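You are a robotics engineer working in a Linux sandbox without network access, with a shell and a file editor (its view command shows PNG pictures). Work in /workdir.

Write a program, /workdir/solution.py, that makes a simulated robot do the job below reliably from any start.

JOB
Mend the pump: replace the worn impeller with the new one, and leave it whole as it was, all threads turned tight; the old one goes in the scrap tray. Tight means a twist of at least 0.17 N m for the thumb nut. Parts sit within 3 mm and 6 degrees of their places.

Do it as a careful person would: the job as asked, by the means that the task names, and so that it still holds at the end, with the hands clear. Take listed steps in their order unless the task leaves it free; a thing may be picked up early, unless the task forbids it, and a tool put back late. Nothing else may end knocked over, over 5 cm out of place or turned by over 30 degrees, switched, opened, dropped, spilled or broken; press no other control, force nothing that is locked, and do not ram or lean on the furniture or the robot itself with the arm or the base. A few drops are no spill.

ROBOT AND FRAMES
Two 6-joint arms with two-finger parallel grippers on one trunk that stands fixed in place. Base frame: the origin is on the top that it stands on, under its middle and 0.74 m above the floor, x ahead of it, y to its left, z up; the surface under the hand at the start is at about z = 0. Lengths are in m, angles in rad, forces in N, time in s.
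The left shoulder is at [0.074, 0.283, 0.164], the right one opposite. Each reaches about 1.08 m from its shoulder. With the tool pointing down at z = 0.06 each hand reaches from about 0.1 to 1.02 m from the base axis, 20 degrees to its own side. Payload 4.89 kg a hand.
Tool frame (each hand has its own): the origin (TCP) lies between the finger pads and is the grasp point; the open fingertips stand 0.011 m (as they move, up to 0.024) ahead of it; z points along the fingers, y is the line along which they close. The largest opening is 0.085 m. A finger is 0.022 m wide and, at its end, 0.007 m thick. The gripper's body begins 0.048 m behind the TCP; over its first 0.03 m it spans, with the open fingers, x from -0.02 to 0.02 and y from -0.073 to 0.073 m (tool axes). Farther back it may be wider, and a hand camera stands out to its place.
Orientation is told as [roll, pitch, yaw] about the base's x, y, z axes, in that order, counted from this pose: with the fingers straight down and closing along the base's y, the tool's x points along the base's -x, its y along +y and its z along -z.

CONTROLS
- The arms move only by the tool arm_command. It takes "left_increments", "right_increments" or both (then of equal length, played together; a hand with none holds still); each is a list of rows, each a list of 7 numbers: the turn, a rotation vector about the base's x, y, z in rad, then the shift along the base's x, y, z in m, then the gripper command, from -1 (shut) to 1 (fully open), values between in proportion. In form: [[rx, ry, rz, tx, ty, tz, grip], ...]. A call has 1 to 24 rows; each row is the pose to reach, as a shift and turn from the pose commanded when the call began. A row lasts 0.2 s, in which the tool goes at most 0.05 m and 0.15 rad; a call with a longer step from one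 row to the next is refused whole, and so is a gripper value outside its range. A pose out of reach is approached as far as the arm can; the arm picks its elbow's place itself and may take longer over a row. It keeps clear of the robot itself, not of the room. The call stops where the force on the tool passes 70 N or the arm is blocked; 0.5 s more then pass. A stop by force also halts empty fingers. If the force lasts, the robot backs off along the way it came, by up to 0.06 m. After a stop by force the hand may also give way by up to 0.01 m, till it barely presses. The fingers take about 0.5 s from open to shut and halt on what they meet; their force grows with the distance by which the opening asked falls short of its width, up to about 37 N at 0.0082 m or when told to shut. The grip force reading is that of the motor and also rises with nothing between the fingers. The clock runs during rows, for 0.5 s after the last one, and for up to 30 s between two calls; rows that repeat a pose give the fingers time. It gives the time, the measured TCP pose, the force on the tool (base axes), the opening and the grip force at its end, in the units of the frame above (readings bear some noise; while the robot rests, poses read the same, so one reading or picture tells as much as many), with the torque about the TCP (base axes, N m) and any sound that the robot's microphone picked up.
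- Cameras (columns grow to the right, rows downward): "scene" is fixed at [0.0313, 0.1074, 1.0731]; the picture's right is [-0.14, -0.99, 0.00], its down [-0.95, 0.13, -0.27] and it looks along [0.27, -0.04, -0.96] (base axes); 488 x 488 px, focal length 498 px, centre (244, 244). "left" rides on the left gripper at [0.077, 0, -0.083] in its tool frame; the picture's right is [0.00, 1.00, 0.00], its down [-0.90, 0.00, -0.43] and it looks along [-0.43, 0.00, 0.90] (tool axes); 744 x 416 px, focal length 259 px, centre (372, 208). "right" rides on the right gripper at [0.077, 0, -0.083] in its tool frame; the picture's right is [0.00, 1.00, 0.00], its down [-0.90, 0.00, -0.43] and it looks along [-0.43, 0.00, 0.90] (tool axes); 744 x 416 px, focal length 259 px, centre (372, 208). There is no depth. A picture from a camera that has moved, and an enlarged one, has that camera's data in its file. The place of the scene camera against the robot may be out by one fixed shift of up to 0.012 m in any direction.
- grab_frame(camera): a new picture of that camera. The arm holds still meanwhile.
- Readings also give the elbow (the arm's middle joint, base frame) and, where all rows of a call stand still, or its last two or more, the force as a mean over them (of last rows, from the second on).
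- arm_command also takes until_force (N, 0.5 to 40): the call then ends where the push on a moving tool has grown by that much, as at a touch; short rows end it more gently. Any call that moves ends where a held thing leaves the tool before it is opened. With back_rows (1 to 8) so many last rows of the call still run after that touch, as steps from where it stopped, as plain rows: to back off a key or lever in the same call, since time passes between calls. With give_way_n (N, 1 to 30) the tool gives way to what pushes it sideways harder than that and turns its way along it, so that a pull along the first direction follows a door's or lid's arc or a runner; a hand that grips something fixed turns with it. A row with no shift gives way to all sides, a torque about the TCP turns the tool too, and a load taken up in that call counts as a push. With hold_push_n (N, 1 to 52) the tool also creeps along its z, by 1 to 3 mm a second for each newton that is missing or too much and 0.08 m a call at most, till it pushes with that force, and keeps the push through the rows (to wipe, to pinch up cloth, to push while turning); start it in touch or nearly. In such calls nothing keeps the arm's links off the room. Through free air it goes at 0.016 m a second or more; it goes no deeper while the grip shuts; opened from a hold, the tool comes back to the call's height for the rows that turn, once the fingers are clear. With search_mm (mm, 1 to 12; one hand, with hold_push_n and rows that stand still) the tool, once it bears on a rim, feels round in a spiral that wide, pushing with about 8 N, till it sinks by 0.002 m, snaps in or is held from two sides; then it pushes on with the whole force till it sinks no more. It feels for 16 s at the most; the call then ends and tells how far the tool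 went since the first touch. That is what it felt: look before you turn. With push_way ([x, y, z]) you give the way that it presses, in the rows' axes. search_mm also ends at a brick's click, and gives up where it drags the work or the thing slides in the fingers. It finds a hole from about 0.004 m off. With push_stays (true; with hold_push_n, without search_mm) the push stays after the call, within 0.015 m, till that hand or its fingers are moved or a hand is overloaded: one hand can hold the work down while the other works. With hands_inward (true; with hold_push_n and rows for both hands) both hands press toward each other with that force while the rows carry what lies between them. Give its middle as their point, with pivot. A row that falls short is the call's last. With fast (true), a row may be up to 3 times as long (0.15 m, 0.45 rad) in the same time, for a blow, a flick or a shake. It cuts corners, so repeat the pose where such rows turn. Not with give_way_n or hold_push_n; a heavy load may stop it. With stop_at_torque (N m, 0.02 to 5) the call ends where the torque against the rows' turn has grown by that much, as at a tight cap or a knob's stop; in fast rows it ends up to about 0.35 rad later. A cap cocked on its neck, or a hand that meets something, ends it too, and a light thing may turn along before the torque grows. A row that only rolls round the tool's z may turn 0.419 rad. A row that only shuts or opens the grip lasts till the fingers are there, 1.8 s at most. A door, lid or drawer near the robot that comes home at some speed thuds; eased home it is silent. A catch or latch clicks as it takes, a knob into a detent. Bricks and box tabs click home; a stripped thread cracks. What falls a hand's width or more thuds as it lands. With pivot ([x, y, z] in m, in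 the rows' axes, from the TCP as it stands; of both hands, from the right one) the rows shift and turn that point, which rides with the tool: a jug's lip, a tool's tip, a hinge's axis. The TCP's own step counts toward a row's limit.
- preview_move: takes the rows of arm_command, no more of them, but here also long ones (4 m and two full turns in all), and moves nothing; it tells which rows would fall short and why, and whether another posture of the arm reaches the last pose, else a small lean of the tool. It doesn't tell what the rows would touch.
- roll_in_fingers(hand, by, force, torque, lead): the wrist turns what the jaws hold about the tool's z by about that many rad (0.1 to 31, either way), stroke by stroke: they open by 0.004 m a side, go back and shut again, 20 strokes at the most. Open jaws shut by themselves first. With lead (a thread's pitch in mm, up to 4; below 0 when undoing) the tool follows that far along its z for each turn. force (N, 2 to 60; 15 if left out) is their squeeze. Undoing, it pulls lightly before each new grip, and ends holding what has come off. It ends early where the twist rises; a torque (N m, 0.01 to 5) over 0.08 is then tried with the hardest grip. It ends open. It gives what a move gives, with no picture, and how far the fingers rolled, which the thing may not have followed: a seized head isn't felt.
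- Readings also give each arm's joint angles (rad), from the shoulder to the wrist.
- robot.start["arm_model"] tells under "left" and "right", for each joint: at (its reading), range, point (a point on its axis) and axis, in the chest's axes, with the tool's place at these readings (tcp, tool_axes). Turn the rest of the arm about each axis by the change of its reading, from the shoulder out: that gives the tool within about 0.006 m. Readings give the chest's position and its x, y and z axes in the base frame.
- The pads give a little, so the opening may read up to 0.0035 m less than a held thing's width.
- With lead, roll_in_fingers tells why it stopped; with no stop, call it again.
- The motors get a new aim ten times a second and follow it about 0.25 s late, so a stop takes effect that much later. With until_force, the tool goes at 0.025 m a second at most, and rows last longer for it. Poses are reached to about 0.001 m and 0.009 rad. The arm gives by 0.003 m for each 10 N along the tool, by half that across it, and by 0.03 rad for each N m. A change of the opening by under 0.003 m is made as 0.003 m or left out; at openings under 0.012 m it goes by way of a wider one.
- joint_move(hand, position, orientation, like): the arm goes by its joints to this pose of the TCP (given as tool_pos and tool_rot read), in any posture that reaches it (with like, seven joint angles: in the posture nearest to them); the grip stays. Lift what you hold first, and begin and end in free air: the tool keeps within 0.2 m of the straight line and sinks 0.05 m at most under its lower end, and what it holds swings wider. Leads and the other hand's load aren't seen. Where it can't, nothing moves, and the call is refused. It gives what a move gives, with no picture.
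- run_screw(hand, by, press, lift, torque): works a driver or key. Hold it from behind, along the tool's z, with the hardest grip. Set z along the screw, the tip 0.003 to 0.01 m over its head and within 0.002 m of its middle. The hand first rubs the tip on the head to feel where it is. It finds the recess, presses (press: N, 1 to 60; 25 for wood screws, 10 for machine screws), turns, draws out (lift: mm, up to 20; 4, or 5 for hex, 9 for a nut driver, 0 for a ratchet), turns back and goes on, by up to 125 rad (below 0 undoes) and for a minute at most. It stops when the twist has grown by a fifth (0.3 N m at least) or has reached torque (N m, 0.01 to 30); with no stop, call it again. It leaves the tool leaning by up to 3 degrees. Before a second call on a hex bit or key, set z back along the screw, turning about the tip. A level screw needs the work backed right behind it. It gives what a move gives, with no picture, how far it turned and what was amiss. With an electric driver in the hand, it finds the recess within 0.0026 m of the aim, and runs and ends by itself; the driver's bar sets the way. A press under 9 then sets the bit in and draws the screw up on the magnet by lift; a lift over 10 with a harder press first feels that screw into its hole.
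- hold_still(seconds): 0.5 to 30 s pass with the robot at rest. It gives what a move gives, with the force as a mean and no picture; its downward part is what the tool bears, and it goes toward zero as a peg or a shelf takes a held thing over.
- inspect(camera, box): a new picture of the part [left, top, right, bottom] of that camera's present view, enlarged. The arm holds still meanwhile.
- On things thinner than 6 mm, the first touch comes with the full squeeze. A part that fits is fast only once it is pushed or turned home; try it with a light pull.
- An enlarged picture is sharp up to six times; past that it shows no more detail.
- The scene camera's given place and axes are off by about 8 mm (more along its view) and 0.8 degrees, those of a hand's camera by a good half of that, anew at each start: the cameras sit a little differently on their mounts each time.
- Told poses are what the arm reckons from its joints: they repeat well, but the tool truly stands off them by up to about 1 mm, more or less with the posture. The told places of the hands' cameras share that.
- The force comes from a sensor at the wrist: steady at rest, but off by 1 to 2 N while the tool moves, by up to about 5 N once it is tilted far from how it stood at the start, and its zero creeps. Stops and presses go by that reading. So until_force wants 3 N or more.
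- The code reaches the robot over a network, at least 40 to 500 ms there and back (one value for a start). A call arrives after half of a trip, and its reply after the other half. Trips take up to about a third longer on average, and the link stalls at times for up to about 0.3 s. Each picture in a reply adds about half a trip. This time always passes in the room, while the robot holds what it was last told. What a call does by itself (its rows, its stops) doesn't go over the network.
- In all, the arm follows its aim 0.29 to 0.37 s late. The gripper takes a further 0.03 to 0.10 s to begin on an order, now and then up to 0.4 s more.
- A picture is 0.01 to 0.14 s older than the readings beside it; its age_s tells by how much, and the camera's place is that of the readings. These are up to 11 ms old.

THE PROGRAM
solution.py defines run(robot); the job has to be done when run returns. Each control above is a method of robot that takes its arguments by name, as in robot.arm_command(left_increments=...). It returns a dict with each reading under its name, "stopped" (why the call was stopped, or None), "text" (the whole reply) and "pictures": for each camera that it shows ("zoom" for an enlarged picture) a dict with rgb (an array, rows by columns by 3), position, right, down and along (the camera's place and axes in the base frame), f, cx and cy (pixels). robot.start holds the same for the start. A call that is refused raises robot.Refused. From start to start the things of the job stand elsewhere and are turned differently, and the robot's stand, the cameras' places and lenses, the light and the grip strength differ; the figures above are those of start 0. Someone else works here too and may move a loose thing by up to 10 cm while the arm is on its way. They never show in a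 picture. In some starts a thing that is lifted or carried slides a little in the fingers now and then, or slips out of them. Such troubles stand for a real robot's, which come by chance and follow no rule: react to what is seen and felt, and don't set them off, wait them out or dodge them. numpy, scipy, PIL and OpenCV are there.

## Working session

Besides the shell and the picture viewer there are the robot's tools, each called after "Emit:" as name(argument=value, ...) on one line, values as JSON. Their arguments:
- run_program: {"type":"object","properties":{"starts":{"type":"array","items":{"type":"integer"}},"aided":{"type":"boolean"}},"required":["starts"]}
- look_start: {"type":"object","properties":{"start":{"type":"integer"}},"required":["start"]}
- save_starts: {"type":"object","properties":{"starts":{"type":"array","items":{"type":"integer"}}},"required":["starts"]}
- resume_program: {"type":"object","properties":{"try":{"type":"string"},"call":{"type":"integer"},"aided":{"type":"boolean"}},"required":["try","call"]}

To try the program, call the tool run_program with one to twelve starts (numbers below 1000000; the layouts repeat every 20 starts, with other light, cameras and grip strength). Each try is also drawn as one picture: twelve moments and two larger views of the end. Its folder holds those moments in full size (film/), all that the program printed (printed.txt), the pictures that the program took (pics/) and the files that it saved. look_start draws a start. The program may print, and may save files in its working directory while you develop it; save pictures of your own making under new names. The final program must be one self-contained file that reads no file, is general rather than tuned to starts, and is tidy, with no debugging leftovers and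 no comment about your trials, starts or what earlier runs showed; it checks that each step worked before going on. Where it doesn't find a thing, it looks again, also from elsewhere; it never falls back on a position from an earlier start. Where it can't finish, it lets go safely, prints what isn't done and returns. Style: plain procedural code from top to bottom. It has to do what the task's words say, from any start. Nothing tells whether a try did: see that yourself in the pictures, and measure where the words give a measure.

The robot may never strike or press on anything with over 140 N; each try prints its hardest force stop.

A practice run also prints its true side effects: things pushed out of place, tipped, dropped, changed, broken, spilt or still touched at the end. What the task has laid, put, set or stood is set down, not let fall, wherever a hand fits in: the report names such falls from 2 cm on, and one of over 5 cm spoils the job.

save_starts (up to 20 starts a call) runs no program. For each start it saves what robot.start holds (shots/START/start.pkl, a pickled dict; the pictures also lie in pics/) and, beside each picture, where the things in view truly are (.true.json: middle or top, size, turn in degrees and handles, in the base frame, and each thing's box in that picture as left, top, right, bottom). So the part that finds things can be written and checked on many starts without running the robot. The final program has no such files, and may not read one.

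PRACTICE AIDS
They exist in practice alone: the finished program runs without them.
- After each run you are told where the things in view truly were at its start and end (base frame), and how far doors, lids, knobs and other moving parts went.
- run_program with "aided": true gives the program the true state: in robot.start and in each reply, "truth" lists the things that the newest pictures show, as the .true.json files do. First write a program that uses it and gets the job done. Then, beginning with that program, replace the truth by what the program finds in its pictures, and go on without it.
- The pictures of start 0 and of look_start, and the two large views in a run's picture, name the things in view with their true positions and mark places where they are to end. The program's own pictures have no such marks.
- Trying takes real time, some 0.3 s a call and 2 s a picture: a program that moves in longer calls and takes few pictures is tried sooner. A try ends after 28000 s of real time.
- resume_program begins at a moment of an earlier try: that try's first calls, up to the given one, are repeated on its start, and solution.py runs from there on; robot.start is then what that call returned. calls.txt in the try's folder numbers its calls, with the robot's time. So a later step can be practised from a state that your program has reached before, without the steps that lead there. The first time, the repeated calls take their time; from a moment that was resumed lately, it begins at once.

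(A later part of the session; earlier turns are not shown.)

```bash
cd /workdir/dev; cat p5_job.py p9_dev.py build.py ed.py off.py
```

```text
# ---------------------------------------------------------------- the strainer

def pinch_poses(hand):
    """Poses for holding the pump down by its spout, leaning out from under the flange; the plainest first."""
    spout = state.pump.heading + np.pi / 2
    out = at(heading(spout), 0.0)
    for swing in (0.0, 0.35, -0.35, 0.7, -0.7):
        for tip in (0.5, 0.3):
            turn = Rotation.from_rotvec(out * swing) * attitude(spout + np.pi, np.cross(UP, out) * tip)
            point = at(state.pump.xy, SPOUT_Z) + 0.057 * out - 0.013 * turn.apply(UP)
            yaw, lean = yaw_and_lean(turn)
            neutral = neutral_yaw(hand, point - 0.242 * turn.apply(UP))
            yield point, neutral + wrap(yaw - neutral), lean


def drawn_back(pose, by):
    return pose[0] - by * attitude(*pose[1:]).apply(UP), pose[1], pose[2]


def pinch_path(pose):
    start = drawn_back(pose, 0.16)
    return [(at(start[0], TRAVEL_Z), *start[1:]), start, drawn_back(pose, 0.03)]


def pull_pose(hand, strainer):
    """Over the strainer's knob, with the camera on the side away from the spout."""
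    neutral = neutral_yaw(hand, state.pump.xy)
    turn = np.clip(wrap(state.pump.heading + np.pi / 2 - neutral), -2.4, 2.4)
    return upright(state.pump.xy, strainer.seat + strainer.hold, neutral + turn)


def ranked_pinches(holder, strainer):
    """The holding hand's poses with a cost for each, the roomiest and plainest first."""
    puller = arm_balls(OTHER[holder], pull_pose(OTHER[holder], strainer))
    strain = abs(wrap(state.pump.heading - np.pi / 2 - neutral_yaw(holder, state.pump.xy)))
    ranked = []
    for rank, pose in enumerate(pinch_poses(holder)):
        space = min(min(room(holder, way, pump=False), gap(arm_balls(holder, way), puller)) for way in pinch_path(pose) + [pose])
        ranked.append((0.001 * rank + 0.003 * strain - min(space, 0.02) + (space < 0), pose))
    return sorted(ranked, key=lambda entry: entry[0])


def pull_off(hand, strainer):
    """Grip the knob and pull harder step by step till the snap lets go."""
    jaws(hand, 0.0)
    start = position(hand)[2]
    for _ in range(30):
        if not holds(hand, strainer) or upward_force(hand) < -50:
            break
        shift(hand, 0.0015 * UP)
        note("pull", position(hand)[2], upward_force(hand)) #DEV
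        if position(hand)[2] > start + 0.004 and upward_force(hand) > -6:
            return lift(hand, strainer)
    return False


def hold_and_pull(hand, strainer):
    """With one hand round the knob, hold the pump down by its spout with the other and pull the strainer off."""
    holder = OTHER[hand]
    for cost, pose in ranked_pinches(holder, strainer):
        if cost < 0.5 and can_go(holder, *pinch_path(pose), pose):
            note("plan", cost, holder, pose) #DEV
            jaws(holder, 0.035)
            for way in pinch_path(pose):
                move(holder, way)
            done = feel_to(holder, pose[0], 5) < 0.006 and 0.009 < jaws(holder, 0.0) < 0.019 and pull_off(hand, strainer)
            jaws(holder, 0.035)
            for way in pinch_path(pose)[::-1]:
                move(holder, way)
            rest(holder)
            return done
    return False


def remove_strainer(strainer):
    looker = hands_by_reach(state.pump.xy)[0]
    inspect_pump(looker)
    second, first = sorted(SIDE, key=lambda holder: ranked_pinches(holder, strainer)[0][0])
    for attempt, hand in enumerate((first, first, second, first, second)):
        if attempt or hand != looker:
            inspect_pump(hand)
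        strainer.heading = state.pump.heading
        pose = pull_pose(hand, strainer)
        jaws(hand, 0.05)
        move(hand, drawn_back(pose, 0.046))
        if locate(photo(hand), STRAINER_RIM, at(state.pump.xy, RIM_Z), 0.004) is None:
            continue
        settle(hand, drawn_back(pose, 0.03))
        if feel_to(hand, pose[0]) < 0.003 and hold_and_pull(hand, strainer):
            state.pump.closed = False
            return put_aside(hand, strainer)
        let_go(hand, strainer)
    raise Trouble("the strainer did not come off")


def snap_on(hand, strainer):
    """Press the strainer home and try it with a light pull."""
    home = strainer.seat + strainer.hold
    if touch_down(hand, home - 0.004) > home + 0.006:
        return False
    for _ in range(24):
        shift(hand, -0.0015 * UP)
        note("press", position(hand)[2], upward_force(hand), state.reply.get("heard")) #DEV
        if state.reply.get("heard") or upward_force(hand) > 50:
            break
    unload(hand)
    return not comes_away(hand)


def fit_strainer(strainer):
    for _ in range(4):
        hand, _ = pick_up(strainer)
        yaw = nearest_yaw(hand, state.pump.xy, state.pump.heading + np.pi / 2, np.pi)
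        measure_pump(hand, read_nuts, NUT_TOP, 0.3, yaw)
        yaw = nearest_yaw(hand, state.pump.xy, state.pump.heading - strainer.in_hand)
        move(hand, upright(state.pump.xy, 0.3, yaw))
        peek(hand) #DEV
        settle(hand, upright(state.pump.xy, 0.275, yaw))
        if snap_on(hand, strainer):
            state.pump.closed = True
            return let_go(hand, strainer)
        put_aside(hand, strainer)
    raise Trouble("the strainer did not snap on")


# ---------------------------------------------------------------- the thumb nuts
# The thread is some 40 rad long. With these strokes a nut leaves it in mid-stroke, while it is held.

STROKE = 5.2
FAST_STROKES = 7
LEAD = 0.001 / (2 * np.pi)
TIGHT = 0.27


def unload(hand):
    """Ease off till the hand neither presses nor pulls."""
    for _ in range(6):
        if abs(upward_force(hand)) < 2.5:
            break
        shift(hand, upward_force(hand) / 3000 * UP)


def comes_away(hand):
    """Try what is held with a light pull; if it stays fast, go back."""
    before = upward_force(hand)
    shift(hand, 0.003 * UP)
    note("try", before, upward_force(hand), position(hand)[2]) #DEV
    if before - upward_force(hand) < 2.5:
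        return True
    shift(hand, -0.003 * UP)
    return False


def spin(hand, angle, step=0.4):
    """Turn a nut along its thread; tell whether it grew stiff on the way."""
    stopped = roll(hand, angle, angle * LEAD, step, stop_at_torque=0.08)
    note("spin", angle, position(hand), reading(hand, "wrist_force"), turning_torque(hand), reading(hand, "opening"), (stopped or "")[:60]) #DEV
    return stopped is not None


def regrip(hand, nut, turn):
    """Let go of a nut on its stud, see where it is while the wrist winds to that twist, and grip it again."""
    jaws(hand, nut.width + 0.013)
    found = pinpoint(hand, at(nut.xy, nut.foot + nut.face), position(hand)[2], tool_yaw(hand), nut.read, nut.size)
    if found is None:
        raise Trouble("a nut was lost from sight")
    nut.xy, nut.foot = found[0][:2], found[0][2] - nut.face
    yaw = neutral_yaw(hand, nut.xy) + turn
    move(hand, upright(position(hand), position(hand)[2], yaw))
    settle(hand, upright(nut.xy, nut.foot + nut.hold, yaw))
    jaws(hand, 0.0)
    if not holds(hand, nut):
        raise Trouble("a nut was missed")


def unscrew(hand, nut):
    """Turn a nut off its stud. Pressing on it keeps the pump from turning along while it is tight."""
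    for stroke in range(FAST_STROKES + 5):
        regrip(hand, nut, -STROKE / 2)
        if stroke == 0:
            shift(hand, -0.012 * UP, step=0.003)
            roll(hand, 0.6, step=0.03)
            unload(hand)
        if stroke < FAST_STROKES:
            spin(hand, STROKE / 2 - twist(hand))
            continue
        for _ in range(8):
            spin(hand, STROKE / 8, step=0.1)
            if comes_away(hand):
                return lift(hand, nut)
    return False


def remove_nut(nut, side):
    hand = hands_by_reach(state.pump.xy)[0]
    jaws(hand, 0.085)
    yaw = neutral_yaw(hand, state.pump.xy) + STROKE / 2
    measure_pump(hand, read_cover, COVER_Z, 0.23, yaw)
    nut.xy = stud(side)
    move(hand, upright(nut.xy, 0.225, tool_yaw(hand)))
    if not unscrew(hand, nut):
        raise Trouble("a nut did not come off")
    put_aside(hand, nut)


def start_thread(hand, nut, side):
    """Set a nut on its stud and give it a first turn; tell whether the thread has taken it."""
    measure_pump(hand, read_cover, COVER_Z, 0.24, neutral_yaw(hand, state.pump.xy) + 1.5)
    found = pinpoint(hand, at(stud(side), STUD_Z), 0.24, tool_yaw(hand), round_reader(STUD, 0.004), 0.01)
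    if found is None:
        return False
    xy = found[0][:2]
    yaw = neutral_yaw(hand, xy) + STROKE / 2
    move(hand, upright(xy, 0.24, yaw))
    peek(hand) #DEV
    settle(hand, upright(xy, 0.213, yaw))
    z = touch_down(hand, 0.196)
    note("stud", position(hand)) #DEV
    if z > 0.208:
        return False
    for _ in range(3):
        spin(hand, -STROKE / 3, step=0.15)
    if comes_away(hand):
        return False
    nut.xy, nut.foot = xy, nut.seat + 0.005
    state.load[hand] = None
    return True


def tighten(hand):
    """Press on the nut, so that the pump stays, and turn it till the torque is reached."""
    shift(hand, -0.012 * UP, step=0.003)
    torques = []
    while len(torques) < 36 and (len(torques) < 3 or np.mean(torques[-3:]) < TIGHT):
        roll(hand, -0.04)
        torques.append(turning_torque(hand))
    note("tight", torques, upward_force(hand)) #DEV
    unload(hand)
    return np.mean(torques[-3:]) >= TIGHT


def screw_down(hand, nut):
    for stroke in range(1, FAST_STROKES + 5):
        regrip(hand, nut, STROKE / 2)
        if stroke < FAST_STROKES - 1:
            stiff = spin(hand, -STROKE)
        else:
            stiff = any(spin(hand, -STROKE / 2, step=0.11) for _ in range(2))
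        if stiff:
            regrip(hand, nut, 0.5)
            if nut.foot < nut.seat + 0.0015 and tighten(hand):
                return True
    return False


def fit_nut(nut, side):
    for _ in range(4):
        hand, _ = pick_up(nut)
        if start_thread(hand, nut, side):
            tight = screw_down(hand, nut)
            let_go(hand, nut)
            if not tight:
                raise Trouble("a nut did not turn tight")
            return
        put_aside(hand, nut)
    raise Trouble("a nut did not take the thread")


# ---------------------------------------------------------------- the cover and the impellers

def take_from_pump(hand, part, read, level):
    """Lift out a part that sits loose on the pump's axis; the jaws close across the line of the studs."""
    for _ in range(3):
        jaws(hand, 0.085)
        measure_pump(hand, read, level, 0.22, nearest_yaw(hand, state.pump.xy, state.pump.heading, np.pi))
        part.heading = state.pump.heading
        yaw = nearest_yaw(hand, state.pump.xy, state.pump.heading, np.pi)
        if grip(hand, part, upright(state.pump.xy, part.seat + part.hold, yaw)) and lift(hand, part):
            return
        let_go(hand, part)
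    raise Trouble("the %s did not come out" % part.name)


def remove_cover(cover):
    hand = hands_by_reach(state.pump.xy)[0]
    take_from_pump(hand, cover, read_cover, COVER_Z)
    put_aside(hand, cover)


def scrap_impeller(worn):
    hand, yaw = choose_grip(at(state.tray.xy, worn.hold), 0.0, np.pi / 4)
    take_from_pump(hand, worn, read_chamber, GASKET_Z)
    for _ in range(3):
        before = state.tray.xy
        found = find(hand, at(before, 0.008), yaw, TRAY, 0.09)
        if found is None:
            break
        state.tray.xy = found
        if distance(before, found) < 0.02:
            return set_down(hand, worn, found, nearest_yaw(hand, found, yaw), 0.004)
    raise Trouble("the tray was not found")


def lower_into_place(hand, part, yaw):
    """Feel a part down onto its seat, trying a little to each side; tell whether it got there."""
    home = part.seat + part.hold
    move(hand, upright(state.pump.xy, position(hand)[2], yaw))
    peek(hand) #DEV
    offsets = [np.zeros(2)] + [radius * heading(k * np.pi / 3 + 500 * radius) for radius in (0.0007, 0.0014) for k in range(6)]
    for offset in offsets:
        settle(hand, upright(state.pump.xy + offset, home + 0.024, yaw))
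        z = touch_down(hand, home - 0.003)
        note("lower", part.name, offset, position(hand), reading(hand, "wrist_force")) #DEV
        if z < home + 0.0025:
            return True
        shift(hand, (home + 0.024 - z) * UP)
    return False


def fit_loose_part(part):
    """Put the new impeller or the cover on the open pump."""
    for _ in range(5):
        hand, level = pick_up(part)
        if level:
            measure_pump(hand, read_chamber, GASKET_Z, 0.2 + part.hold,
                         nearest_yaw(hand, state.pump.xy, state.pump.heading + np.pi / 2, np.pi))
            yaw = nearest_yaw(hand, state.pump.xy, state.pump.heading - part.in_hand)
            if abs(wrap(state.pump.heading - part.in_hand - yaw)) > 0.001:
                yaw = nearest_yaw(hand, state.pump.xy, state.pump.heading - part.in_hand, np.pi)
            if lower_into_place(hand, part, yaw):
                part.foot = part.seat
                return let_go(hand, part)
        put_aside(hand, part)
    raise Trouble("the %s did not go into its place" % part.name)


# ---------------------------------------------------------------- the job

def begin(robot):
    state.robot, state.reply = robot, robot.start
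    state.grip, state.load, state.aside = dict.fromkeys(SIDE, 1.0), dict.fromkeys(SIDE), []
    state.mount = {camera: mount_of(camera, picture) for camera, picture in robot.start["pictures"].items()}
    state.gain = dict.fromkeys(state.mount, np.ones(3, np.float32))


def find_things(new):
    pump, tray, new.xy = survey()
    new.foot = 0.009
    state.pump = SimpleNamespace(xy=pump, heading=0.0, closed=True)
    state.tray = SimpleNamespace(name="tray", xy=tray)
    state.aside.append(new)


def calibrate_cameras():
    for hand in hands_by_reach(state.pump.xy)[::-1]:
        calibrate(hand)


def clear_hands():
    for hand in sorted(SIDE, key=lambda hand: position(hand)[2]):
        rest(hand)


def run(robot):
    begin(robot)
    strainer = make_part("strainer", STRAINER_RIM, round_reader(STRAINER_RIM, 0.02), 0.075, 0.054, 0.083, 0.0295, 0.131)
    cover = make_part("cover", COVER_PLATE, read_cover, 0.056, 0.002, 0.030, 0.028, 0.150)
    nuts = [make_part("nut", NUT_FACE, round_reader(NUT_FACE, 0.008), 0.026, 0.026, 0.040, 0.0225, 0.154) for _ in range(2)]
    worn, new = [make_part(name, IMPELLER_DISC, round_reader(HUB_FACE, 0.02), 0.035, 0.024, 0.039, 0.014, 0.137)
                 for name in ("worn impeller", "new impeller")]
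    steps = [("find the things", find_things, new),
             ("take off the strainer", remove_strainer, strainer),
             ("measure the pump", calibrate_cameras),
             ("undo the first nut", remove_nut, nuts[0], 1),
             ("undo the second nut", remove_nut, nuts[1], -1),
             ("lift off the cover", remove_cover, cover),
             ("put the worn impeller in the scrap tray", scrap_impeller, worn),
             ("fit the new impeller", fit_loose_part, new),
             ("put the cover back", fit_loose_part, cover),
             ("tighten the second nut", fit_nut, nuts[1], -1),
             ("tighten the first nut", fit_nut, nuts[0], 1),
             ("snap the strainer on", fit_strainer, strainer),
             ("clear the hands", clear_hands)]
    steps = resume(steps, locals()) #DEV
    for count, (_, step, *things) in enumerate(steps):
        stage(steps, count) #DEV
        try:
            step(*things)
        except (Trouble, robot.Refused) as trouble:
            traceback.print_exc(file=sys.stdout) #DEV
            print("Stopped: %s. Not done: %s." % (trouble, "; ".join(name for name, *_ in steps[count:])))
            return
    print("The pump is mended.")


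import pickle, sys, traceback, base64, copy
np.set_printoptions(precision=4, suppress=True, linewidth=250)
DEV = SimpleNamespace(calls=0, pics=[], notes=[], stages={}, truth={}, last={}, parts=None)
RESUME = None
STOP = None
NAMES = {id(v): k for k, v in list(globals().items()) if isinstance(v, tuple) and k.isupper()}


def fmt(a):
    if isinstance(a, (float, np.floating)): return "%.4g" % a
    if isinstance(a, tuple) and id(a) in NAMES: return NAMES[id(a)]
    if isinstance(a, (tuple, list)): return "(" + " ".join(map(fmt, a)) + ")"
    return str(a)


def note(*a):
    print("%4d %6.1f" % (DEV.calls, state.reply["time_s"]), *map(fmt, a))


class Spy:
    def __init__(self, robot):
        self.r, self.start, self.Refused = robot, robot.start, robot.Refused

    def __getattr__(self, name):
        def call(**kw):
            DEV.calls += 1
            reply = getattr(self.r, name)(**kw)
            if name in ("grab_frame", "inspect"):
                DEV.pics.append(dict(call=DEV.calls, camera=kw["camera"], zoom=name == "inspect", truth=reply.get("truth"),
                                     where=[f.name for f in traceback.extract_stack()[:-1]][-6:],
                                     read={k: v for k, v in state.reply.items() if k not in ("pictures", "text", "truth")},
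                                     mount=state.mount[kw["camera"]], gain=state.gain[kw["camera"]]))
                seen = {}
                for x in reply.get("truth") or []:
                    seen.setdefault(x["name"], []).append((x.get("centre", x.get("top")), x.get("yaw"), x.get("tilt")))
                for k, v in seen.items():
                    old = DEV.last.setdefault(k, [])
                    for w in v:
                        if not any(np.abs(np.subtract(w[0], o[0])).max() < 0.0025 and abs((w[2] or 0) - (o[2] or 0)) < 2 for o in old[-3:]) and w[0][2] < 0.19:
                            old.append(w); note("      TRUE", k, *w)
            elif name == "preview_move":
                if "would fall short" in reply["text"]: note("preview", reply["text"][:170])
            else:
                if reply.get("heard"): note("HEARD", reply["heard"])
                if reply["stopped"] and "as much as was asked" not in reply["stopped"]: note("STOPPED", reply["stopped"][:200])
            return reply
        return call


def peek(hand):
    part = state.load[hand]
    close_up(hand, position(hand) + (part.hold - part.face) * orientation(hand).apply(UP), part.size)
    DEV.pics[-1]["part"] = part.name
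    names = {"nut": "thumb nut", "cover": "pump cover", "strainer": "pump strainer"}
    T = [x for x in DEV.pics[-1]["truth"] or [] if x["name"] == names.get(part.name, part.name)]
    if T:
        x = min(T, key=lambda x: np.linalg.norm(x["centre"] - position(hand)))
        note("HELD", part.name, np.round(orientation(hand).inv().apply(x["centre"] - position(hand)) * 1000, 1), "tilt", x["tilt"],
             "yaw", round(np.degrees(wrap(np.radians(x["yaw"]) - tool_yaw(hand))), 1), reading(hand, "opening"))


def plain(x):
    return {k: v for k, v in vars(x).items() if k not in ("read", "pattern")}


def stage(steps, count):
    note("=====", steps[count][0])
    DEV.stages[steps[count][0]] = (DEV.calls, pickle.dumps(dict(
        state={k: v for k, v in vars(state).items() if k not in ("robot", "reply", "aside", "load", "scores")},
        parts=[plain(p) for p in DEV.parts], aside=[[q is p for q in DEV.parts].index(True) for p in state.aside])))
    if STOP and steps[count][0].startswith(STOP): raise SystemExit


def resume(steps, names):
    DEV.parts = [names["strainer"], names["cover"], *names["nuts"], names["worn"], names["new"]]
    if RESUME is None: return steps
    name, DEV.calls, blob = RESUME
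    saved = pickle.loads(base64.b64decode(blob))
    vars(state).update(saved["state"])
    for p, v in zip(DEV.parts, saved["parts"]): vars(p).update(v)
    state.aside = [DEV.parts[k] for k in saved["aside"]]
    return steps[[s[0] for s in steps].index(name):]


plain_run = run


def run(robot):
    try:
        plain_run(Spy(robot))
    except SystemExit:
        pass
    finally:
        pickle.dump(dict(pics=DEV.pics, stages=DEV.stages), open("log.pkl", "wb"))
        print("END", DEV.calls, state.reply["time_s"])
import sys,pickle,base64,re
P=['p1_motion.py','p2_vision.py','p3_parts.py','p4_handling.py','p5_job.py']
s=''.join(open('/workdir/dev/'+p).read().rstrip('\n')+'\n\n\n' for p in P).rstrip('\n')+'\n'
a=dict(x.split('=',1) for x in sys.argv[1:] if '=' in x)
if 'final' in sys.argv:
    s=''.join(l for l in s.splitlines(True) if not l.rstrip().endswith('#DEV'))
else:
    s+=open('/workdir/dev/p9_dev.py').read()
    if 'stop' in a: s=s.replace('STOP = None','STOP = %r'%a['stop'])
    if 'resume' in a:
        st=pickle.load(open('/workdir/runs/%s/log.pkl'%a['resume'],'rb'))['stages']
        k=[k for k in st if k.startswith(a['at'])][0]
        s=s.replace('RESUME = None','RESUME = %r'%((k,st[k][0],base64.b64encode(st[k][1]).decode()),)); print('resume call',st[k][0])
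    if 'extra' in a: s+=open('/workdir/dev/'+a['extra']).read()
open('/workdir/solution.py','w').write(s); compile(s,'solution.py','exec'); print(len(s.splitlines()),'lines')
def sub(f,*pairs):
    s=open('/workdir/dev/'+f).read()
    for a,b in zip(pairs[::2],pairs[1::2]):
        assert s.count(a)==1,(s.count(a),a)
        s=s.replace(a,b)
    open('/workdir/dev/'+f,'w').write(s)
def between(f,a,b,new):
    s=open('/workdir/dev/'+f).read(); assert s.count(a)==1,(s.count(a),a); i=s.index(a); j=s.index(b,i+1) if b else len(s)
    open('/workdir/dev/'+f,'w').write(s[:i]+new+s[j:])
from ex import *
import glob,time
NOTES=[]
def note(*a): NOTES.append(a)
def use(*parts):
    g=globals()
    exec(compile(''.join(open('/workdir/dev/'+p).read() for p in parts),'parts','exec'),g)
use('p1_motion.py','p2_vision.py','p3_parts.py','p4_handling.py','p5_job.py')
np.set_printoptions(linewidth=220,suppress=True)
def mk(l):
    state.reply=l['read']
    if l['hand']=='scene': state.mount['scene']=mount_of('scene',l['pic'])
    v=make_view(l['hand'],l['pic']); v.image=l['pic']['rgb']*state.gain[l['hand']]; return v
def nominal():
    state.mount={h:(np.array([0.077,0,-0.0831]),Rotation.from_euler('xyz',[-0.4448,0,np.pi/2])) for h in SIDE}
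    state.gain={h:np.ones(3,np.float32) for h in ('left','right','scene')}
def truth(L):
    T={}
    for l in L:
        for x in l['truth'] or []: T[x['name']]=x
    return T
def surveys(): return [os.path.basename(r) for r in sorted(glob.glob('/workdir/runs/01[78]_start*'),key=lambda r:int(r.split('start')[1]))]
def rect(v,c,z,half,n=300): return sample(v,v.image,sheet(c,z,half,2*half/n),0)
def cal(L,tag='cal',pattern=NUT_FACE,name='thumb nut',z=0.18):
    nominal(); S=[]; C=[l for l in L if l['tag']==tag]; h=C[0]['hand']
    N=[at(x['centre'],z) for x in max([c['truth'] for c in C]+([L[0]['truth'],L[3]['truth'],L[6]['truth']] if tag!='cal' else []),key=lambda t:sum(x['name']==name for x in t)) if x['name']==name]
    for l in C:
        v=mk(l)
        for k,n in enumerate(N):
            p=locate(v,pattern,n,0.03)
            if p is not None: S.append((v,k,project(v,p)))
    return h,fit_mount(h,S,N),N

def pics(run,*where):
    D=pickle.load(open('/workdir/runs/%s/log.pkl'%run,'rb'))['pics']
    F=[f[:-4] for f in sorted(glob.glob('/workdir/runs/%s/pics/*.png'%run),key=lambda f:int(os.path.basename(f).split('_')[0])) if not os.path.basename(f).startswith('000')]
    F=F[len(F)-len(D):] if len(F)>=len(D) else F
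    return [dict(d,run=run,file=f) for d,f in zip(D,F) if all(any(w==x for x in d['where']) for w in where)]
def vw(d):
    f=d['file']
    p=json.load(open(f+'.json')); p['rgb']=cv2.imread(f+'.png')[...,::-1].copy()
    if not hasattr(state,'mount'): nominal()
    state.reply=d['read']; state.mount[d['camera']]=d['mount']; state.gain[d['camera']]=d['gain']
    v=make_view(d['camera'],p); v.image=p['rgb']*state.gain[d['camera']]; v.raw=p['rgb']; return v
def tr(d,name): return [x for x in d['truth'] or [] if x['name']==name]
```

```bash
cd /workdir/runs; ls | tail -30; for s in 1 15 7; do echo ==== $s; grep -v "locate\|pull \|spin " 020_start$s/printed.txt | tail -45 | cut -c1-220; done
```

```text
017_start24
017_start25
017_start26
017_start27
017_start28
017_start29
018_start30
018_start31
018_start32
018_start33
018_start34
018_start35
018_start36
018_start37
018_start38
018_start39
019_start0
019_start1
019_start11
019_start3
020_start1
020_start10
020_start11
020_start15
020_start16
020_start19
020_start2
020_start3
020_start7
020_start8
==== 1
 119  165.5 mount right 16 0.08794 0.4861 [-3.5981 -0.8025 -2.1716 11.5879 -1.7778  5.1956]
 119  165.5 pump [ 0.2136 -0.0007] -97.9
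 150  209.1 mount left 12 0.09239 0.4537 [ 0.1317 -1.0538  2.5087 -7.4553  5.033  -2.7898]
 150  209.1 pump [ 0.2138 -0.0004] -97.99
 150  209.1 ===== undo the first nut
 159  226.0 cover 0.5566 [0.214  0.0006 0.152 ] 83.26
 163  230.2 cover 0.4572 [ 0.2139 -0.0008  0.152 ] 82.98
 163  230.2 pinpoint [ 0.2139 -0.0001  0.1533] [83.2599 82.9758]
 163  230.2 pump [ 0.2139 -0.0001] -96.88
 172  238.1 pinpoint [ 0.2089 -0.0363  0.1803] [0. 0.]
 192  266.2 pinpoint [ 0.2094 -0.037   0.1808] [0. 0.]
 208  284.4 pinpoint [ 0.2091 -0.0369  0.1814] [0. 0.]
 224  304.6 pinpoint [ 0.209 -0.037  0.182] [0. 0.]
 236  320.2       TRUE thumb nut (0.209 -0.037 0.17) 10 0
 240  324.2 pinpoint [ 0.2091 -0.037   0.1827] [0. 0.]
 256  343.3 pinpoint [ 0.2092 -0.0369  0.1833] [0. 0.]
 269  358.3 pinpoint [ 0.2091 -0.0372  0.1841] [0. 0.]
 282  374.7 pinpoint [ 0.2091 -0.0371  0.1849] [0. 0.]
 288  383.8 try 0 -8.5 0.1988
 291  388.0 try 0.2 -8.4 0.1989
 294  392.2 try 0.5 -0.3 0.202
 296  394.8 HELD nut [ 0.   0.  26.8] tilt 0 yaw 28.2 0.0227
 298  394.8 HEARD thud
 298  394.8 STOPPED stopped in row 4 (left hand): the held thing left the tool; the commanded pose is now the measured one
Traceback (most recent call last):
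  File "solution.py", line 1315, in run
    step(*things)
    ~~~~^^^^^^^^^
  File "solution.py", line 1130, in remove_nut
    put_aside(hand, nut)
    ~~~~~~~~~^^^^^^^^^^^
  File "solution.py", line 921, in put_aside
    travel(hand, xy + stand_off(hand) * heading(yaw), yaw)
    ~~~~~~^^^^^^^^^^^^^^^^^^^^^^^^^^^^^^^^^^^^^^^^^^^^^^^^
  File "solution.py", line 208, in travel
    rise(hand, z)
    ~~~~^^^^^^^^^
  File "solution.py", line 204, in rise
    move(hand, upright(position(hand), z, tool_yaw(hand)))
    ~~~~^^^^^^^^^^^^^^^^^^^^^^^^^^^^^^^^^^^^^^^^^^^^^^^^^^
  File "solution.py", line 158, in move
    raise Trouble(stopped)
<run_path>.Trouble: stopped in row 4 (left hand): the held thing left the tool; the commanded pose is now the measured one
Stopped: stopped in row 4 (left hand): the held thing left the tool; the commanded pose is now the measured one. Not done: undo the first nut; undo the second nut; lift off the cover; put the worn impeller in the scrap t
END 298 396.9
==== 15
 118  150.4 mount left 10 0.06122 0.3476 [-1.9324 -1.7437  6.3277 -0.7654  0.0614 -4.6734]
 118  150.4 pump [0.1736 0.0551] -46.4
 149  190.7 mount right 16 0.08887 0.4335 [ 3.7317 -0.0101 -9.3316  6.7673 -0.3968  8.5503]
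 149  190.7 pump [0.1736 0.0553] -46.16
 149  190.7 ===== undo the first nut
 158  206.6 cover 0.3747 [0.1721 0.056  0.152 ] 125.4
 162  210.2 cover 0.3806 [0.1733 0.0562 0.152 ] 140.2
 162  210.2 pinpoint [0.1727 0.0561 0.1531] [125.4203 140.1886]
 162  210.2 pump [0.1727 0.0561] -47.2
 171  216.9 pinpoint [0.1984 0.0291 0.1805] [0. 0.]
 191  242.0 pinpoint [0.199  0.0291 0.1808] [0. 0.]
 207  259.7 pinpoint [0.199  0.0291 0.1817] [0. 0.]
 223  278.0 pinpoint [0.1992 0.0289 0.1824] [0. 0.]
 235  290.7       TRUE thumb nut (0.199 0.029 0.17) 65 0
 239  294.1 pinpoint [0.1992 0.0291 0.1828] [0. 0.]
 253  309.3 pinpoint [0.1997 0.0288 0.1835] [0. 0.]
 269  326.8 pinpoint [0.1997 0.0288 0.1842] [0. 0.]
 285  343.6 pinpoint [0.2001 0.0286 0.1849] [0. 0.]
 294  354.0 try -0.1 -7.4 0.1992
 297  358.1 try -0.5 -6.8 0.1992
 300  361.9 try -0.5 -0.7 0.2024
 302  364.3 HELD nut [ 0.7  0.2 27.3] tilt 0 yaw -29.1 0.0228
 304  364.3 HEARD thud
 304  364.3 STOPPED stopped in row 4 (right hand): the held thing left the tool; the commanded pose is now the measured one
Traceback (most recent call last):
  File "solution.py", line 1315, in run
    step(*things)
    ~~~~^^^^^^^^^
  File "solution.py", line 1130, in remove_nut
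    put_aside(hand, nut)
    ~~~~~~~~~^^^^^^^^^^^
  File "solution.py", line 921, in put_aside
    travel(hand, xy + stand_off(hand) * heading(yaw), yaw)
    ~~~~~~^^^^^^^^^^^^^^^^^^^^^^^^^^^^^^^^^^^^^^^^^^^^^^^^
  File "solution.py", line 208, in travel
    rise(hand, z)
    ~~~~^^^^^^^^^
  File "solution.py", line 204, in rise
    move(hand, upright(position(hand), z, tool_yaw(hand)))
    ~~~~^^^^^^^^^^^^^^^^^^^^^^^^^^^^^^^^^^^^^^^^^^^^^^^^^^
  File "solution.py", line 158, in move
    raise Trouble(stopped)
<run_path>.Trouble: stopped in row 4 (right hand): the held thing left the tool; the commanded pose is now the measured one
Stopped: stopped in row 4 (right hand): the held thing left the tool; the commanded pose is now the measured one. Not done: undo the first nut; undo the second nut; lift off the cover; put the worn impeller in the scrap 
END 304 365.9
==== 7
1007 1569.3 cover 0.6321 [0.1885 0.0179 0.152 ] 30.6
1011 1577.6 cover 0.7125 [0.1898 0.0178 0.152 ] 30.69
1011 1577.6 pinpoint [0.1892 0.0178 0.1529] [30.5951 30.6903]
1011 1577.6 pump [0.1892 0.0178] -149.4
1018 1588.4 pinpoint [0.2203 0.0369 0.1605] [0. 0.]
1020 1592.0 HELD nut [ 0.   0.3 26.8] tilt 0 yaw 133.3 0.0223
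1025 1599.6 stud [0.2205 0.0373 0.2043]
1029 1611.3 try -0.7 -0.3 0.2067
1037 1626.0       TRUE thumb nut (0.46 -0.24 0.033) -141 0
1037 1626.0 HELD nut [ 0.5  0.1 27.1] tilt 0 yaw 133.1 0.0223
1038 1629.4 down nut [ 0.4603 -0.2397  0.0402]
1047 1641.3       TRUE thumb nut (0.46 -0.24 0.013) -141 0
1047 1641.3       TRUE thumb nut (0.399 -0.099 0.013) -125 0
1054 1649.8 pinpoint [ 0.4602 -0.2399  0.026 ] [0. 0.]
1060 1665.0 grip nut [ 0.4601 -0.2398  0.0401] 0.0223
1062 1667.9       TRUE thumb nut (0.46 -0.24 0.038) -140 0
1062 1667.9 HELD nut [-0.2 -0.4 27.6] tilt 0 yaw -46 0.0223
1065 1671.3 HEARD thud
1065 1671.3 STOPPED stopped in row 21 (right hand): the held thing left the tool; the commanded pose is now the measured one
Traceback (most recent call last):
  File "solution.py", line 1315, in run
    step(*things)
    ~~~~^^^^^^^^^
  File "solution.py", line 1186, in fit_nut
    if start_thread(hand, nut, side):
       ~~~~~~~~~~~~^^^^^^^^^^^^^^^^^
  File "solution.py", line 1135, in start_thread
    measure_pump(hand, read_cover, COVER_Z, 0.24, neutral_yaw(hand, state.pump.xy) + 1.5)
    ~~~~~~~~~~~~^^^^^^^^^^^^^^^^^^^^^^^^^^^^^^^^^^^^^^^^^^^^^^^^^^^^^^^^^^^^^^^^^^^^^^^^^
  File "solution.py", line 717, in measure_pump
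    find_pump(hand, yaw)
    ~~~~~~~~~^^^^^^^^^^^
  File "solution.py", line 705, in find_pump
    found = find(hand, at(before, z), yaw, pattern, 0.075)
  File "solution.py", line 668, in find
    travel(hand, pose[0], look)
    ~~~~~~^^^^^^^^^^^^^^^^^^^^^
  File "solution.py", line 209, in travel
    move(hand, upright(xy, z, yaw))
    ~~~~^^^^^^^^^^^^^^^^^^^^^^^^^^^
  File "solution.py", line 158, in move
    raise Trouble(stopped)
<run_path>.Trouble: stopped in row 21 (right hand): the held thing left the tool; the commanded pose is now the measured one
Stopped: stopped in row 21 (right hand): the held thing left the tool; the commanded pose is now the measured one. Not done: tighten the second nut; tighten the first nut; snap the strainer on; clear the hands.
END 1065 1676.4
```

```bash
cd /workdir/runs; ls 020_start1 020_start1/film; cat 020_start1/calls.txt | tail -5 | cut -c1-300; cat /workdir/dev/ex.py /workdir/dev/mont.py
```

```text
020_start1:
calls.txt
film
film.png
log.pkl
pics
printed.txt
solution.py

020_start1/film:
00_0s.png
01_26s.png
02_39s.png
03_67s.png
04_93s.png
05_114s.png
06_148s.png
07_181s.png
08_224s.png
09_279s.png
10_337s.png
11_397s.png
294 392.2 s arm_command
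295 394.8 s arm_command
296 394.9 s inspect
297 395.1 s preview_move
298 396.9 s arm_command
import pickle,cv2,numpy as np,sys,os,glob
def load(run): return pickle.load(open('/workdir/runs/%s/log.pkl'%run,'rb'))
def mont(ims,cols,out='/tmp/m.png',scale=1):
    ims=[np.dstack([i]*3) if i.ndim==2 else i for i in ims]
    ims=[cv2.resize(np.clip(i,0,255).astype(np.uint8),None,fx=scale,fy=scale,interpolation=cv2.INTER_AREA if scale<1 else cv2.INTER_CUBIC) for i in ims]
    H=max(i.shape[0] for i in ims);W=max(i.shape[1] for i in ims)
    M=np.zeros((H*((len(ims)+cols-1)//cols),W*cols,3),np.uint8)
    for k,i in enumerate(ims): M[k//cols*H:k//cols*H+i.shape[0],k%cols*W:k%cols*W+i.shape[1]]=i
    cv2.imwrite(out,M[...,::-1]); print(M.shape)
import json
def layout(s):
    T={}
    for f in glob.glob('/workdir/shots/%d/pics/*.true.json'%(s%20)):
        t=json.load(open(f)); t=t.get('things',t) if isinstance(t,dict) else t
        for x in t: T[x['name']]=x
    if s%20==11: T['pump leaflet']=dict(centre=[-0.212,0.079,0.133],yaw=44.0,size=[.42,.193,.265])
    return T
import sys
from PIL import Image
# usage: mont.py out cols [scale=..] [crop=l,t,r,b] files
out=sys.argv[1]; cols=int(sys.argv[2]); a=sys.argv[3:]
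sc=1; crop=None
while '=' in a[0]:
    k,v=a.pop(0).split('=')
    if k=='scale': sc=float(v)
    if k=='crop': crop=[int(x) for x in v.split(',')]
ims=[Image.open(f).convert('RGB') for f in a]
if crop: ims=[i.crop(crop) for i in ims]
ims=[i.resize((int(i.width*sc),int(i.height*sc)),Image.LANCZOS) for i in ims]
W=max(i.width for i in ims);H=max(i.height for i in ims)
M=Image.new('RGB',(W*cols,H*((len(ims)+cols-1)//cols)))
for k,i in enumerate(ims): M.paste(i,((k%cols)*W,(k//cols)*H))
M.save(out); print(M.size)
```

View /workdir/runs/020_start1/film.png

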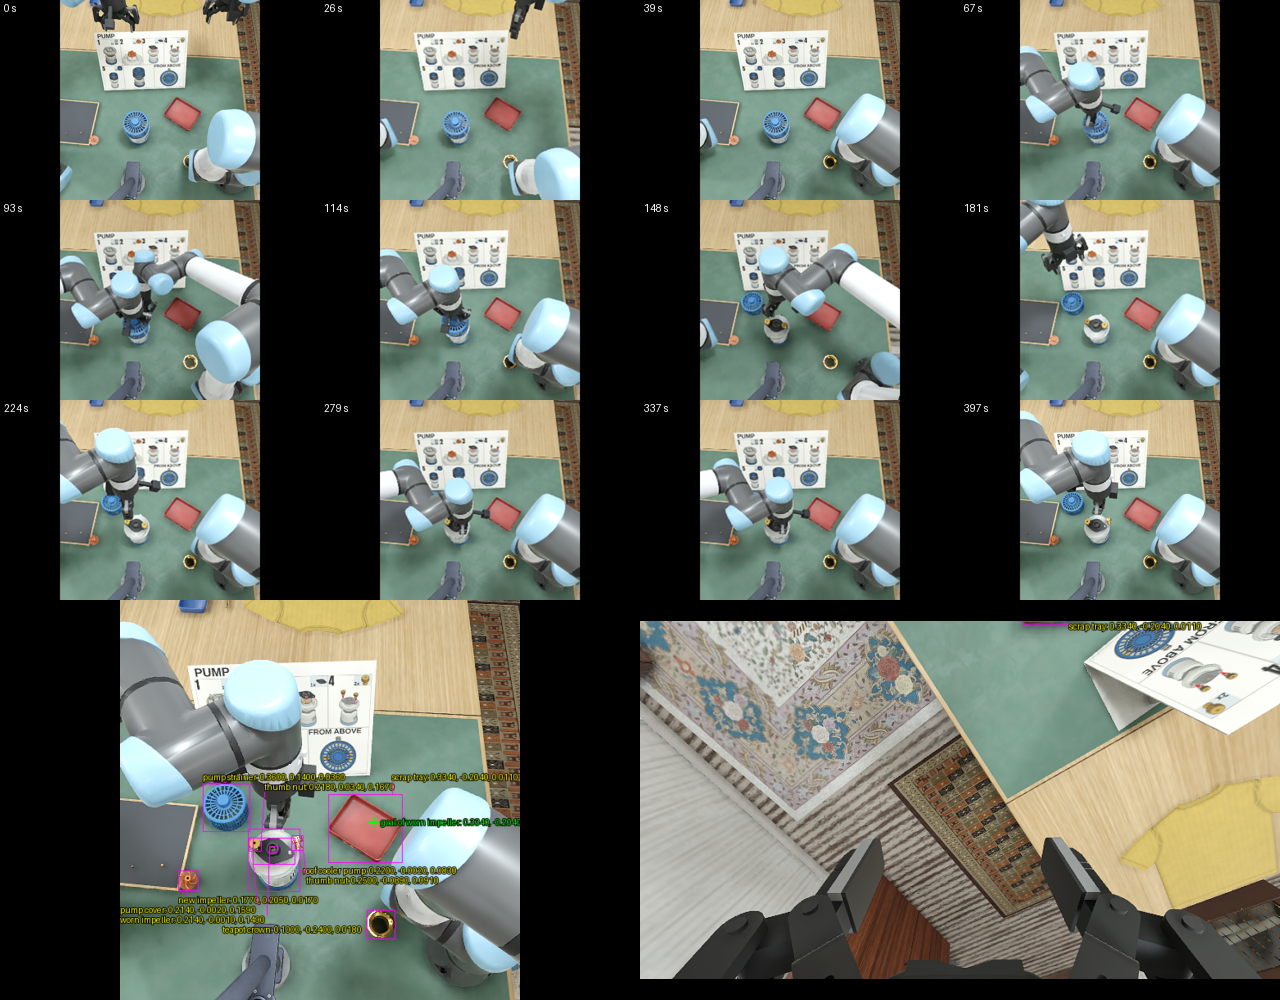

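View /workdir/runs/020_start15/film.png

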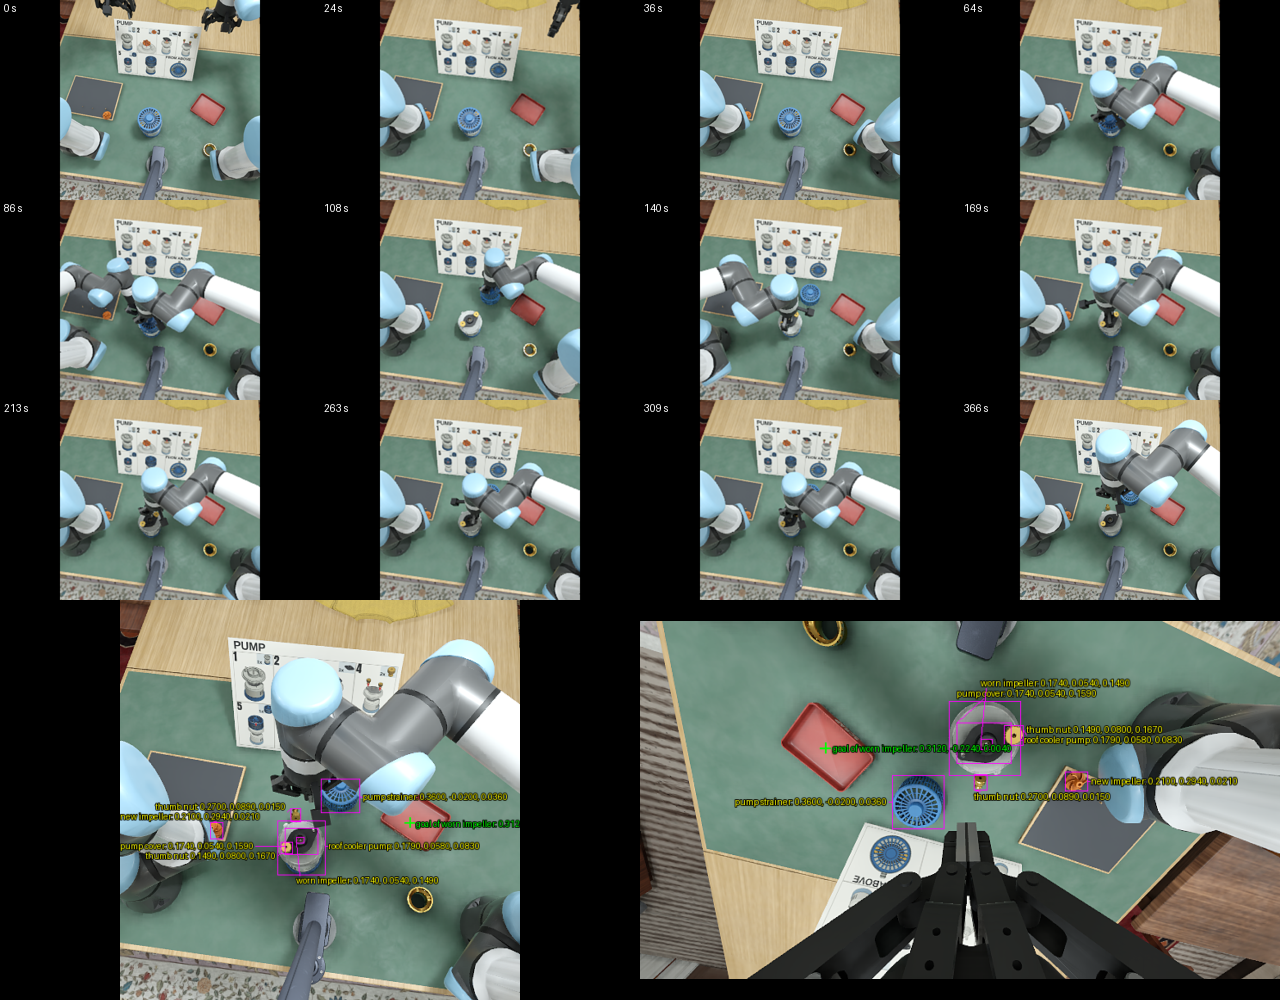

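```bash
cd /workdir/runs; grep -l "left the tool\|thud" */printed.txt; grep -H "HELD" 020*/printed.txt 019*/printed.txt | cut -c1-130 | sed 's/\/printed.txt//' | awk '{print}' | head -120
```

```text
012_start10/printed.txt
012_start9/printed.txt
014_start16/printed.txt
014_start6/printed.txt
016_start6/printed.txt
020_start1/printed.txt
020_start15/printed.txt
020_start7/printed.txt
020_start1:  73  103.5 HELD strainer [ 0.7 -0.7 46.7] tilt 0 yaw -90.3 0.0301
020_start1:  86  123.6 HELD strainer [ 0.4 -0.4 47. ] tilt 0 yaw -90.3 0.0301
020_start1: 296  394.8 HELD nut [ 0.   0.  26.8] tilt 0 yaw 28.2 0.0227
020_start10:  95  128.5 HELD strainer [-0.6 -0.4 47. ] tilt 0 yaw -88.9 0.0299
020_start10: 107  145.7 HELD strainer [ 0.1  0.5 47.3] tilt 0 yaw -88.9 0.0299
020_start15:  72   91.4 HELD strainer [ 0.3 -0.4 46.9] tilt 0 yaw -89.8 0.03
020_start15:  84  108.2 HELD strainer [-0.   0.1 47.2] tilt 1 yaw -89.8 0.03
020_start15: 302  364.3 HELD nut [ 0.7  0.2 27.3] tilt 0 yaw -29.1 0.0228
020_start19:  97  139.0 HELD strainer [-1.   0.6 47.7] tilt 0 yaw -90.4 0.03
020_start19: 110  159.2 HELD strainer [-0.6  0.8 47.5] tilt 0 yaw -90.4 0.03
020_start19: 321  437.7 HELD nut [ 0.1 -0.7 26.5] tilt 0 yaw -86.3 0.0228
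020_start19: 328  447.0 HELD nut [ 0.3  0.4 26.5] tilt 0 yaw -81.3 0.0228
020_start19: 478  640.1 HELD nut [-0.1  0.2 27. ] tilt 0 yaw -87.2 0.0228
020_start19: 485  650.1 HELD nut [ 0.8  0.7 27.5] tilt 0 yaw -87.3 0.0228
020_start19: 511  689.3 HELD cover [ 0.9 -0.3 20.8] tilt 0 yaw -179.7 0.0281
020_start19: 518  698.8 HELD cover [ 0.1  0.  20.9] tilt 0 yaw -179.7 0.0281
020_start19: 546  739.2 HELD worn impeller [ 0.2 -0.4 26.7] tilt 0 yaw -179.8 0.0139
020_start19: 553  747.4 HELD worn impeller [-0.   0.1 25.5] tilt 0 yaw 169 0.0137
020_start2:  96  127.4 HELD strainer [-0.3 -0.1 47.3] tilt 0 yaw -90 0.03
020_start2: 109  146.6 HELD strainer [ 0.  -0.4 47.7] tilt 0 yaw -90 0.03
020_start3:  97  137.7 HELD strainer [-0.1  0.6 48. ] tilt 0 yaw -89.1 0.0301
020_start3: 109  154.8 HELD strainer [-0.5 -0.1 47.2] tilt 0 yaw -89.1 0.0301
020_start3: 320  435.2 HELD nut [ 0.3  0.7 27.4] tilt 0 yaw -143.2 0.0227
020_start3: 327  444.4 HELD nut [ 0.3  0.2 28. ] tilt 0 yaw -142.3 0.0227
020_start3: 481  646.5 HELD nut [-0.6  0.5 26.5] tilt 0 yaw -146.5 0.0227
020_start3: 488  657.9 HELD nut [ 0.3 -0.1 26.9] tilt 0 yaw -146.5 0.0227
020_start3: 513  696.0 HELD cover [-0.4 -0.4 21.1] tilt 0 yaw -179.5 0.0282
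020_start3: 520  705.9 HELD cover [-0.5 -0.4 21.4] tilt 0 yaw -179.5 0.0282
020_start3: 548  748.1 HELD worn impeller [-0.7  0.4 27.2] tilt 0 yaw -179.8 0.0141
020_start3: 564  776.4 HELD worn impeller [-0.8 -0.2 25.4] tilt 0 yaw -162 0.0131
020_start3: 601  823.3 HELD new impeller [ 0.1 -0.6 26. ] tilt 0 yaw -157.1 0.0128
020_start3: 614  842.0 HELD new impeller [ 0.1  0.4 26.1] tilt 0 yaw -157.1 0.0128
020_start3: 648  889.7 HELD cover [-0.4  0.1 21.1] tilt 0 yaw -179.7 0.0282
020_start3: 661  910.0 HELD cover [-0.3 -0.1 21.9] tilt 0 yaw -179.7 0.0282
020_start3: 700  967.6 HELD nut [-0.5 -0.4 27.2] tilt 0 yaw 123.5 0.0227
020_start3: 726 1004.2 HELD nut [ 0.3 -0.3 27.9] tilt 1 yaw 123.7 0.0227
020_start3: 897 1236.7 HELD nut [-0.1  0.3 27. ] tilt 0 yaw 127.4 0.0227
020_start3: 944 1312.5 HELD nut [-0.5 -0.2 26.7] tilt 0 yaw 134.8 0.0221
020_start3: 978 1362.6 HELD nut [-0.2  0.  27. ] tilt 0 yaw 90.1 0.0227
020_start3:1025 1438.4 HELD nut [ 0.  -0.1 26.1] tilt 0 yaw 105.1 0.0221
020_start3:1062 1491.6 HELD nut [-0.2 -0.7 27. ] tilt 0 yaw 59.4 0.0227
020_start3:1109 1566.4 HELD nut [ 0.3 -0.  26.8] tilt 0 yaw 59.8 0.0227
020_start3:1146 1619.7 HELD nut [ 0.6  0.1 26.8] tilt 0 yaw 15 0.0221
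020_start3:1193 1694.9 HELD nut [ 0.2  0.3 24.2] tilt 0 yaw 14.8 0.0221
020_start7:  92  153.7 HELD strainer [ 0.2  0.1 47.2] tilt 1 yaw -90.1 0.0301
020_start7: 104  175.1 HELD strainer [-0.3 -0.5 46.2] tilt 0 yaw -95 0.0295
020_start7: 311  500.5 HELD nut [ 0.3  0.3 26.6] tilt 0 yaw -147 0.0229
020_start7: 318  511.2 HELD nut [ 0.8 -0.1 26.4] tilt 0 yaw -147 0.0229
020_start7: 473  745.3 HELD nut [-1.1 -0.1 26.6] tilt 0 yaw -144.6 0.0229
020_start7: 480  756.1 HELD nut [-0.6  0.6 25.9] tilt 0 yaw -144.6 0.0229
020_start7: 506  801.2 HELD cover [ 0.4  0.2 20.3] tilt 0 yaw 179.9 0.0279
020_start7: 513  812.4 HELD cover [ 0.3  0.  20.4] tilt 0 yaw 179.9 0.0279
020_start7: 545  864.9 HELD worn impeller [ 1.8  0.2 26.8] tilt 0 yaw 178.3 0.0139
020_start7: 552  878.6 HELD worn impeller [ 1.1  0.3 26.6] tilt 0 yaw 171 0.0136
020_start7: 592  936.2 HELD new impeller [-0.4  0.3 26.4] tilt 19 yaw 38.8 0.0139
020_start7: 600  951.8 HELD new impeller [ 0.2  0.2 26.8] tilt 1 yaw 38.9 0.0139
020_start7: 673 1046.2 HELD new impeller [ 1.   0.4 25.6] tilt 0 yaw -58 0.0136
020_start7: 686 1069.7 HELD new impeller [ 1.4  0.9 24.7] tilt 0 yaw -57.7 0.0136
020_start7: 724 1132.4 HELD cover [-0.2  0.2 20.7] tilt 0 yaw 180 0.0279
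020_start7: 737 1155.9 HELD cover [ 0.4 -0.  20.4] tilt 0 yaw -175.4 0.0279
020_start7: 810 1260.3 HELD cover [ 0.1 -0.  20.5] tilt 1 yaw -175.4 0.0279
020_start7: 840 1308.0 HELD cover [ 0.9  0.5 20.5] tilt 0 yaw -179.8 0.0279
020_start7: 853 1331.6 HELD cover [ 0.2 -0.1 20.7] tilt 0 yaw -176 0.0279
020_start7: 929 1440.1 HELD cover [ 0.1 -0.1 19.9] tilt 1 yaw -175.3 0.0279
020_start7: 956 1485.4 HELD cover [ 0.5  0.5 20.7] tilt 0 yaw 179.8 0.0279
020_start7: 969 1508.7 HELD cover [ 0.3 -0.2 20.7] tilt 0 yaw 179.6 0.0279
020_start7:1000 1559.2 HELD nut [-0.   0.  27.2] tilt 1 yaw 125.5 0.0229
020_start7:1020 1592.0 HELD nut [ 0.   0.3 26.8] tilt 0 yaw 133.3 0.0223
020_start7:1037 1626.0 HELD nut [ 0.5  0.1 27.1] tilt 0 yaw 133.1 0.0223
020_start7:1062 1667.9 HELD nut [-0.2 -0.4 27.6] tilt 0 yaw -46 0.0223
```

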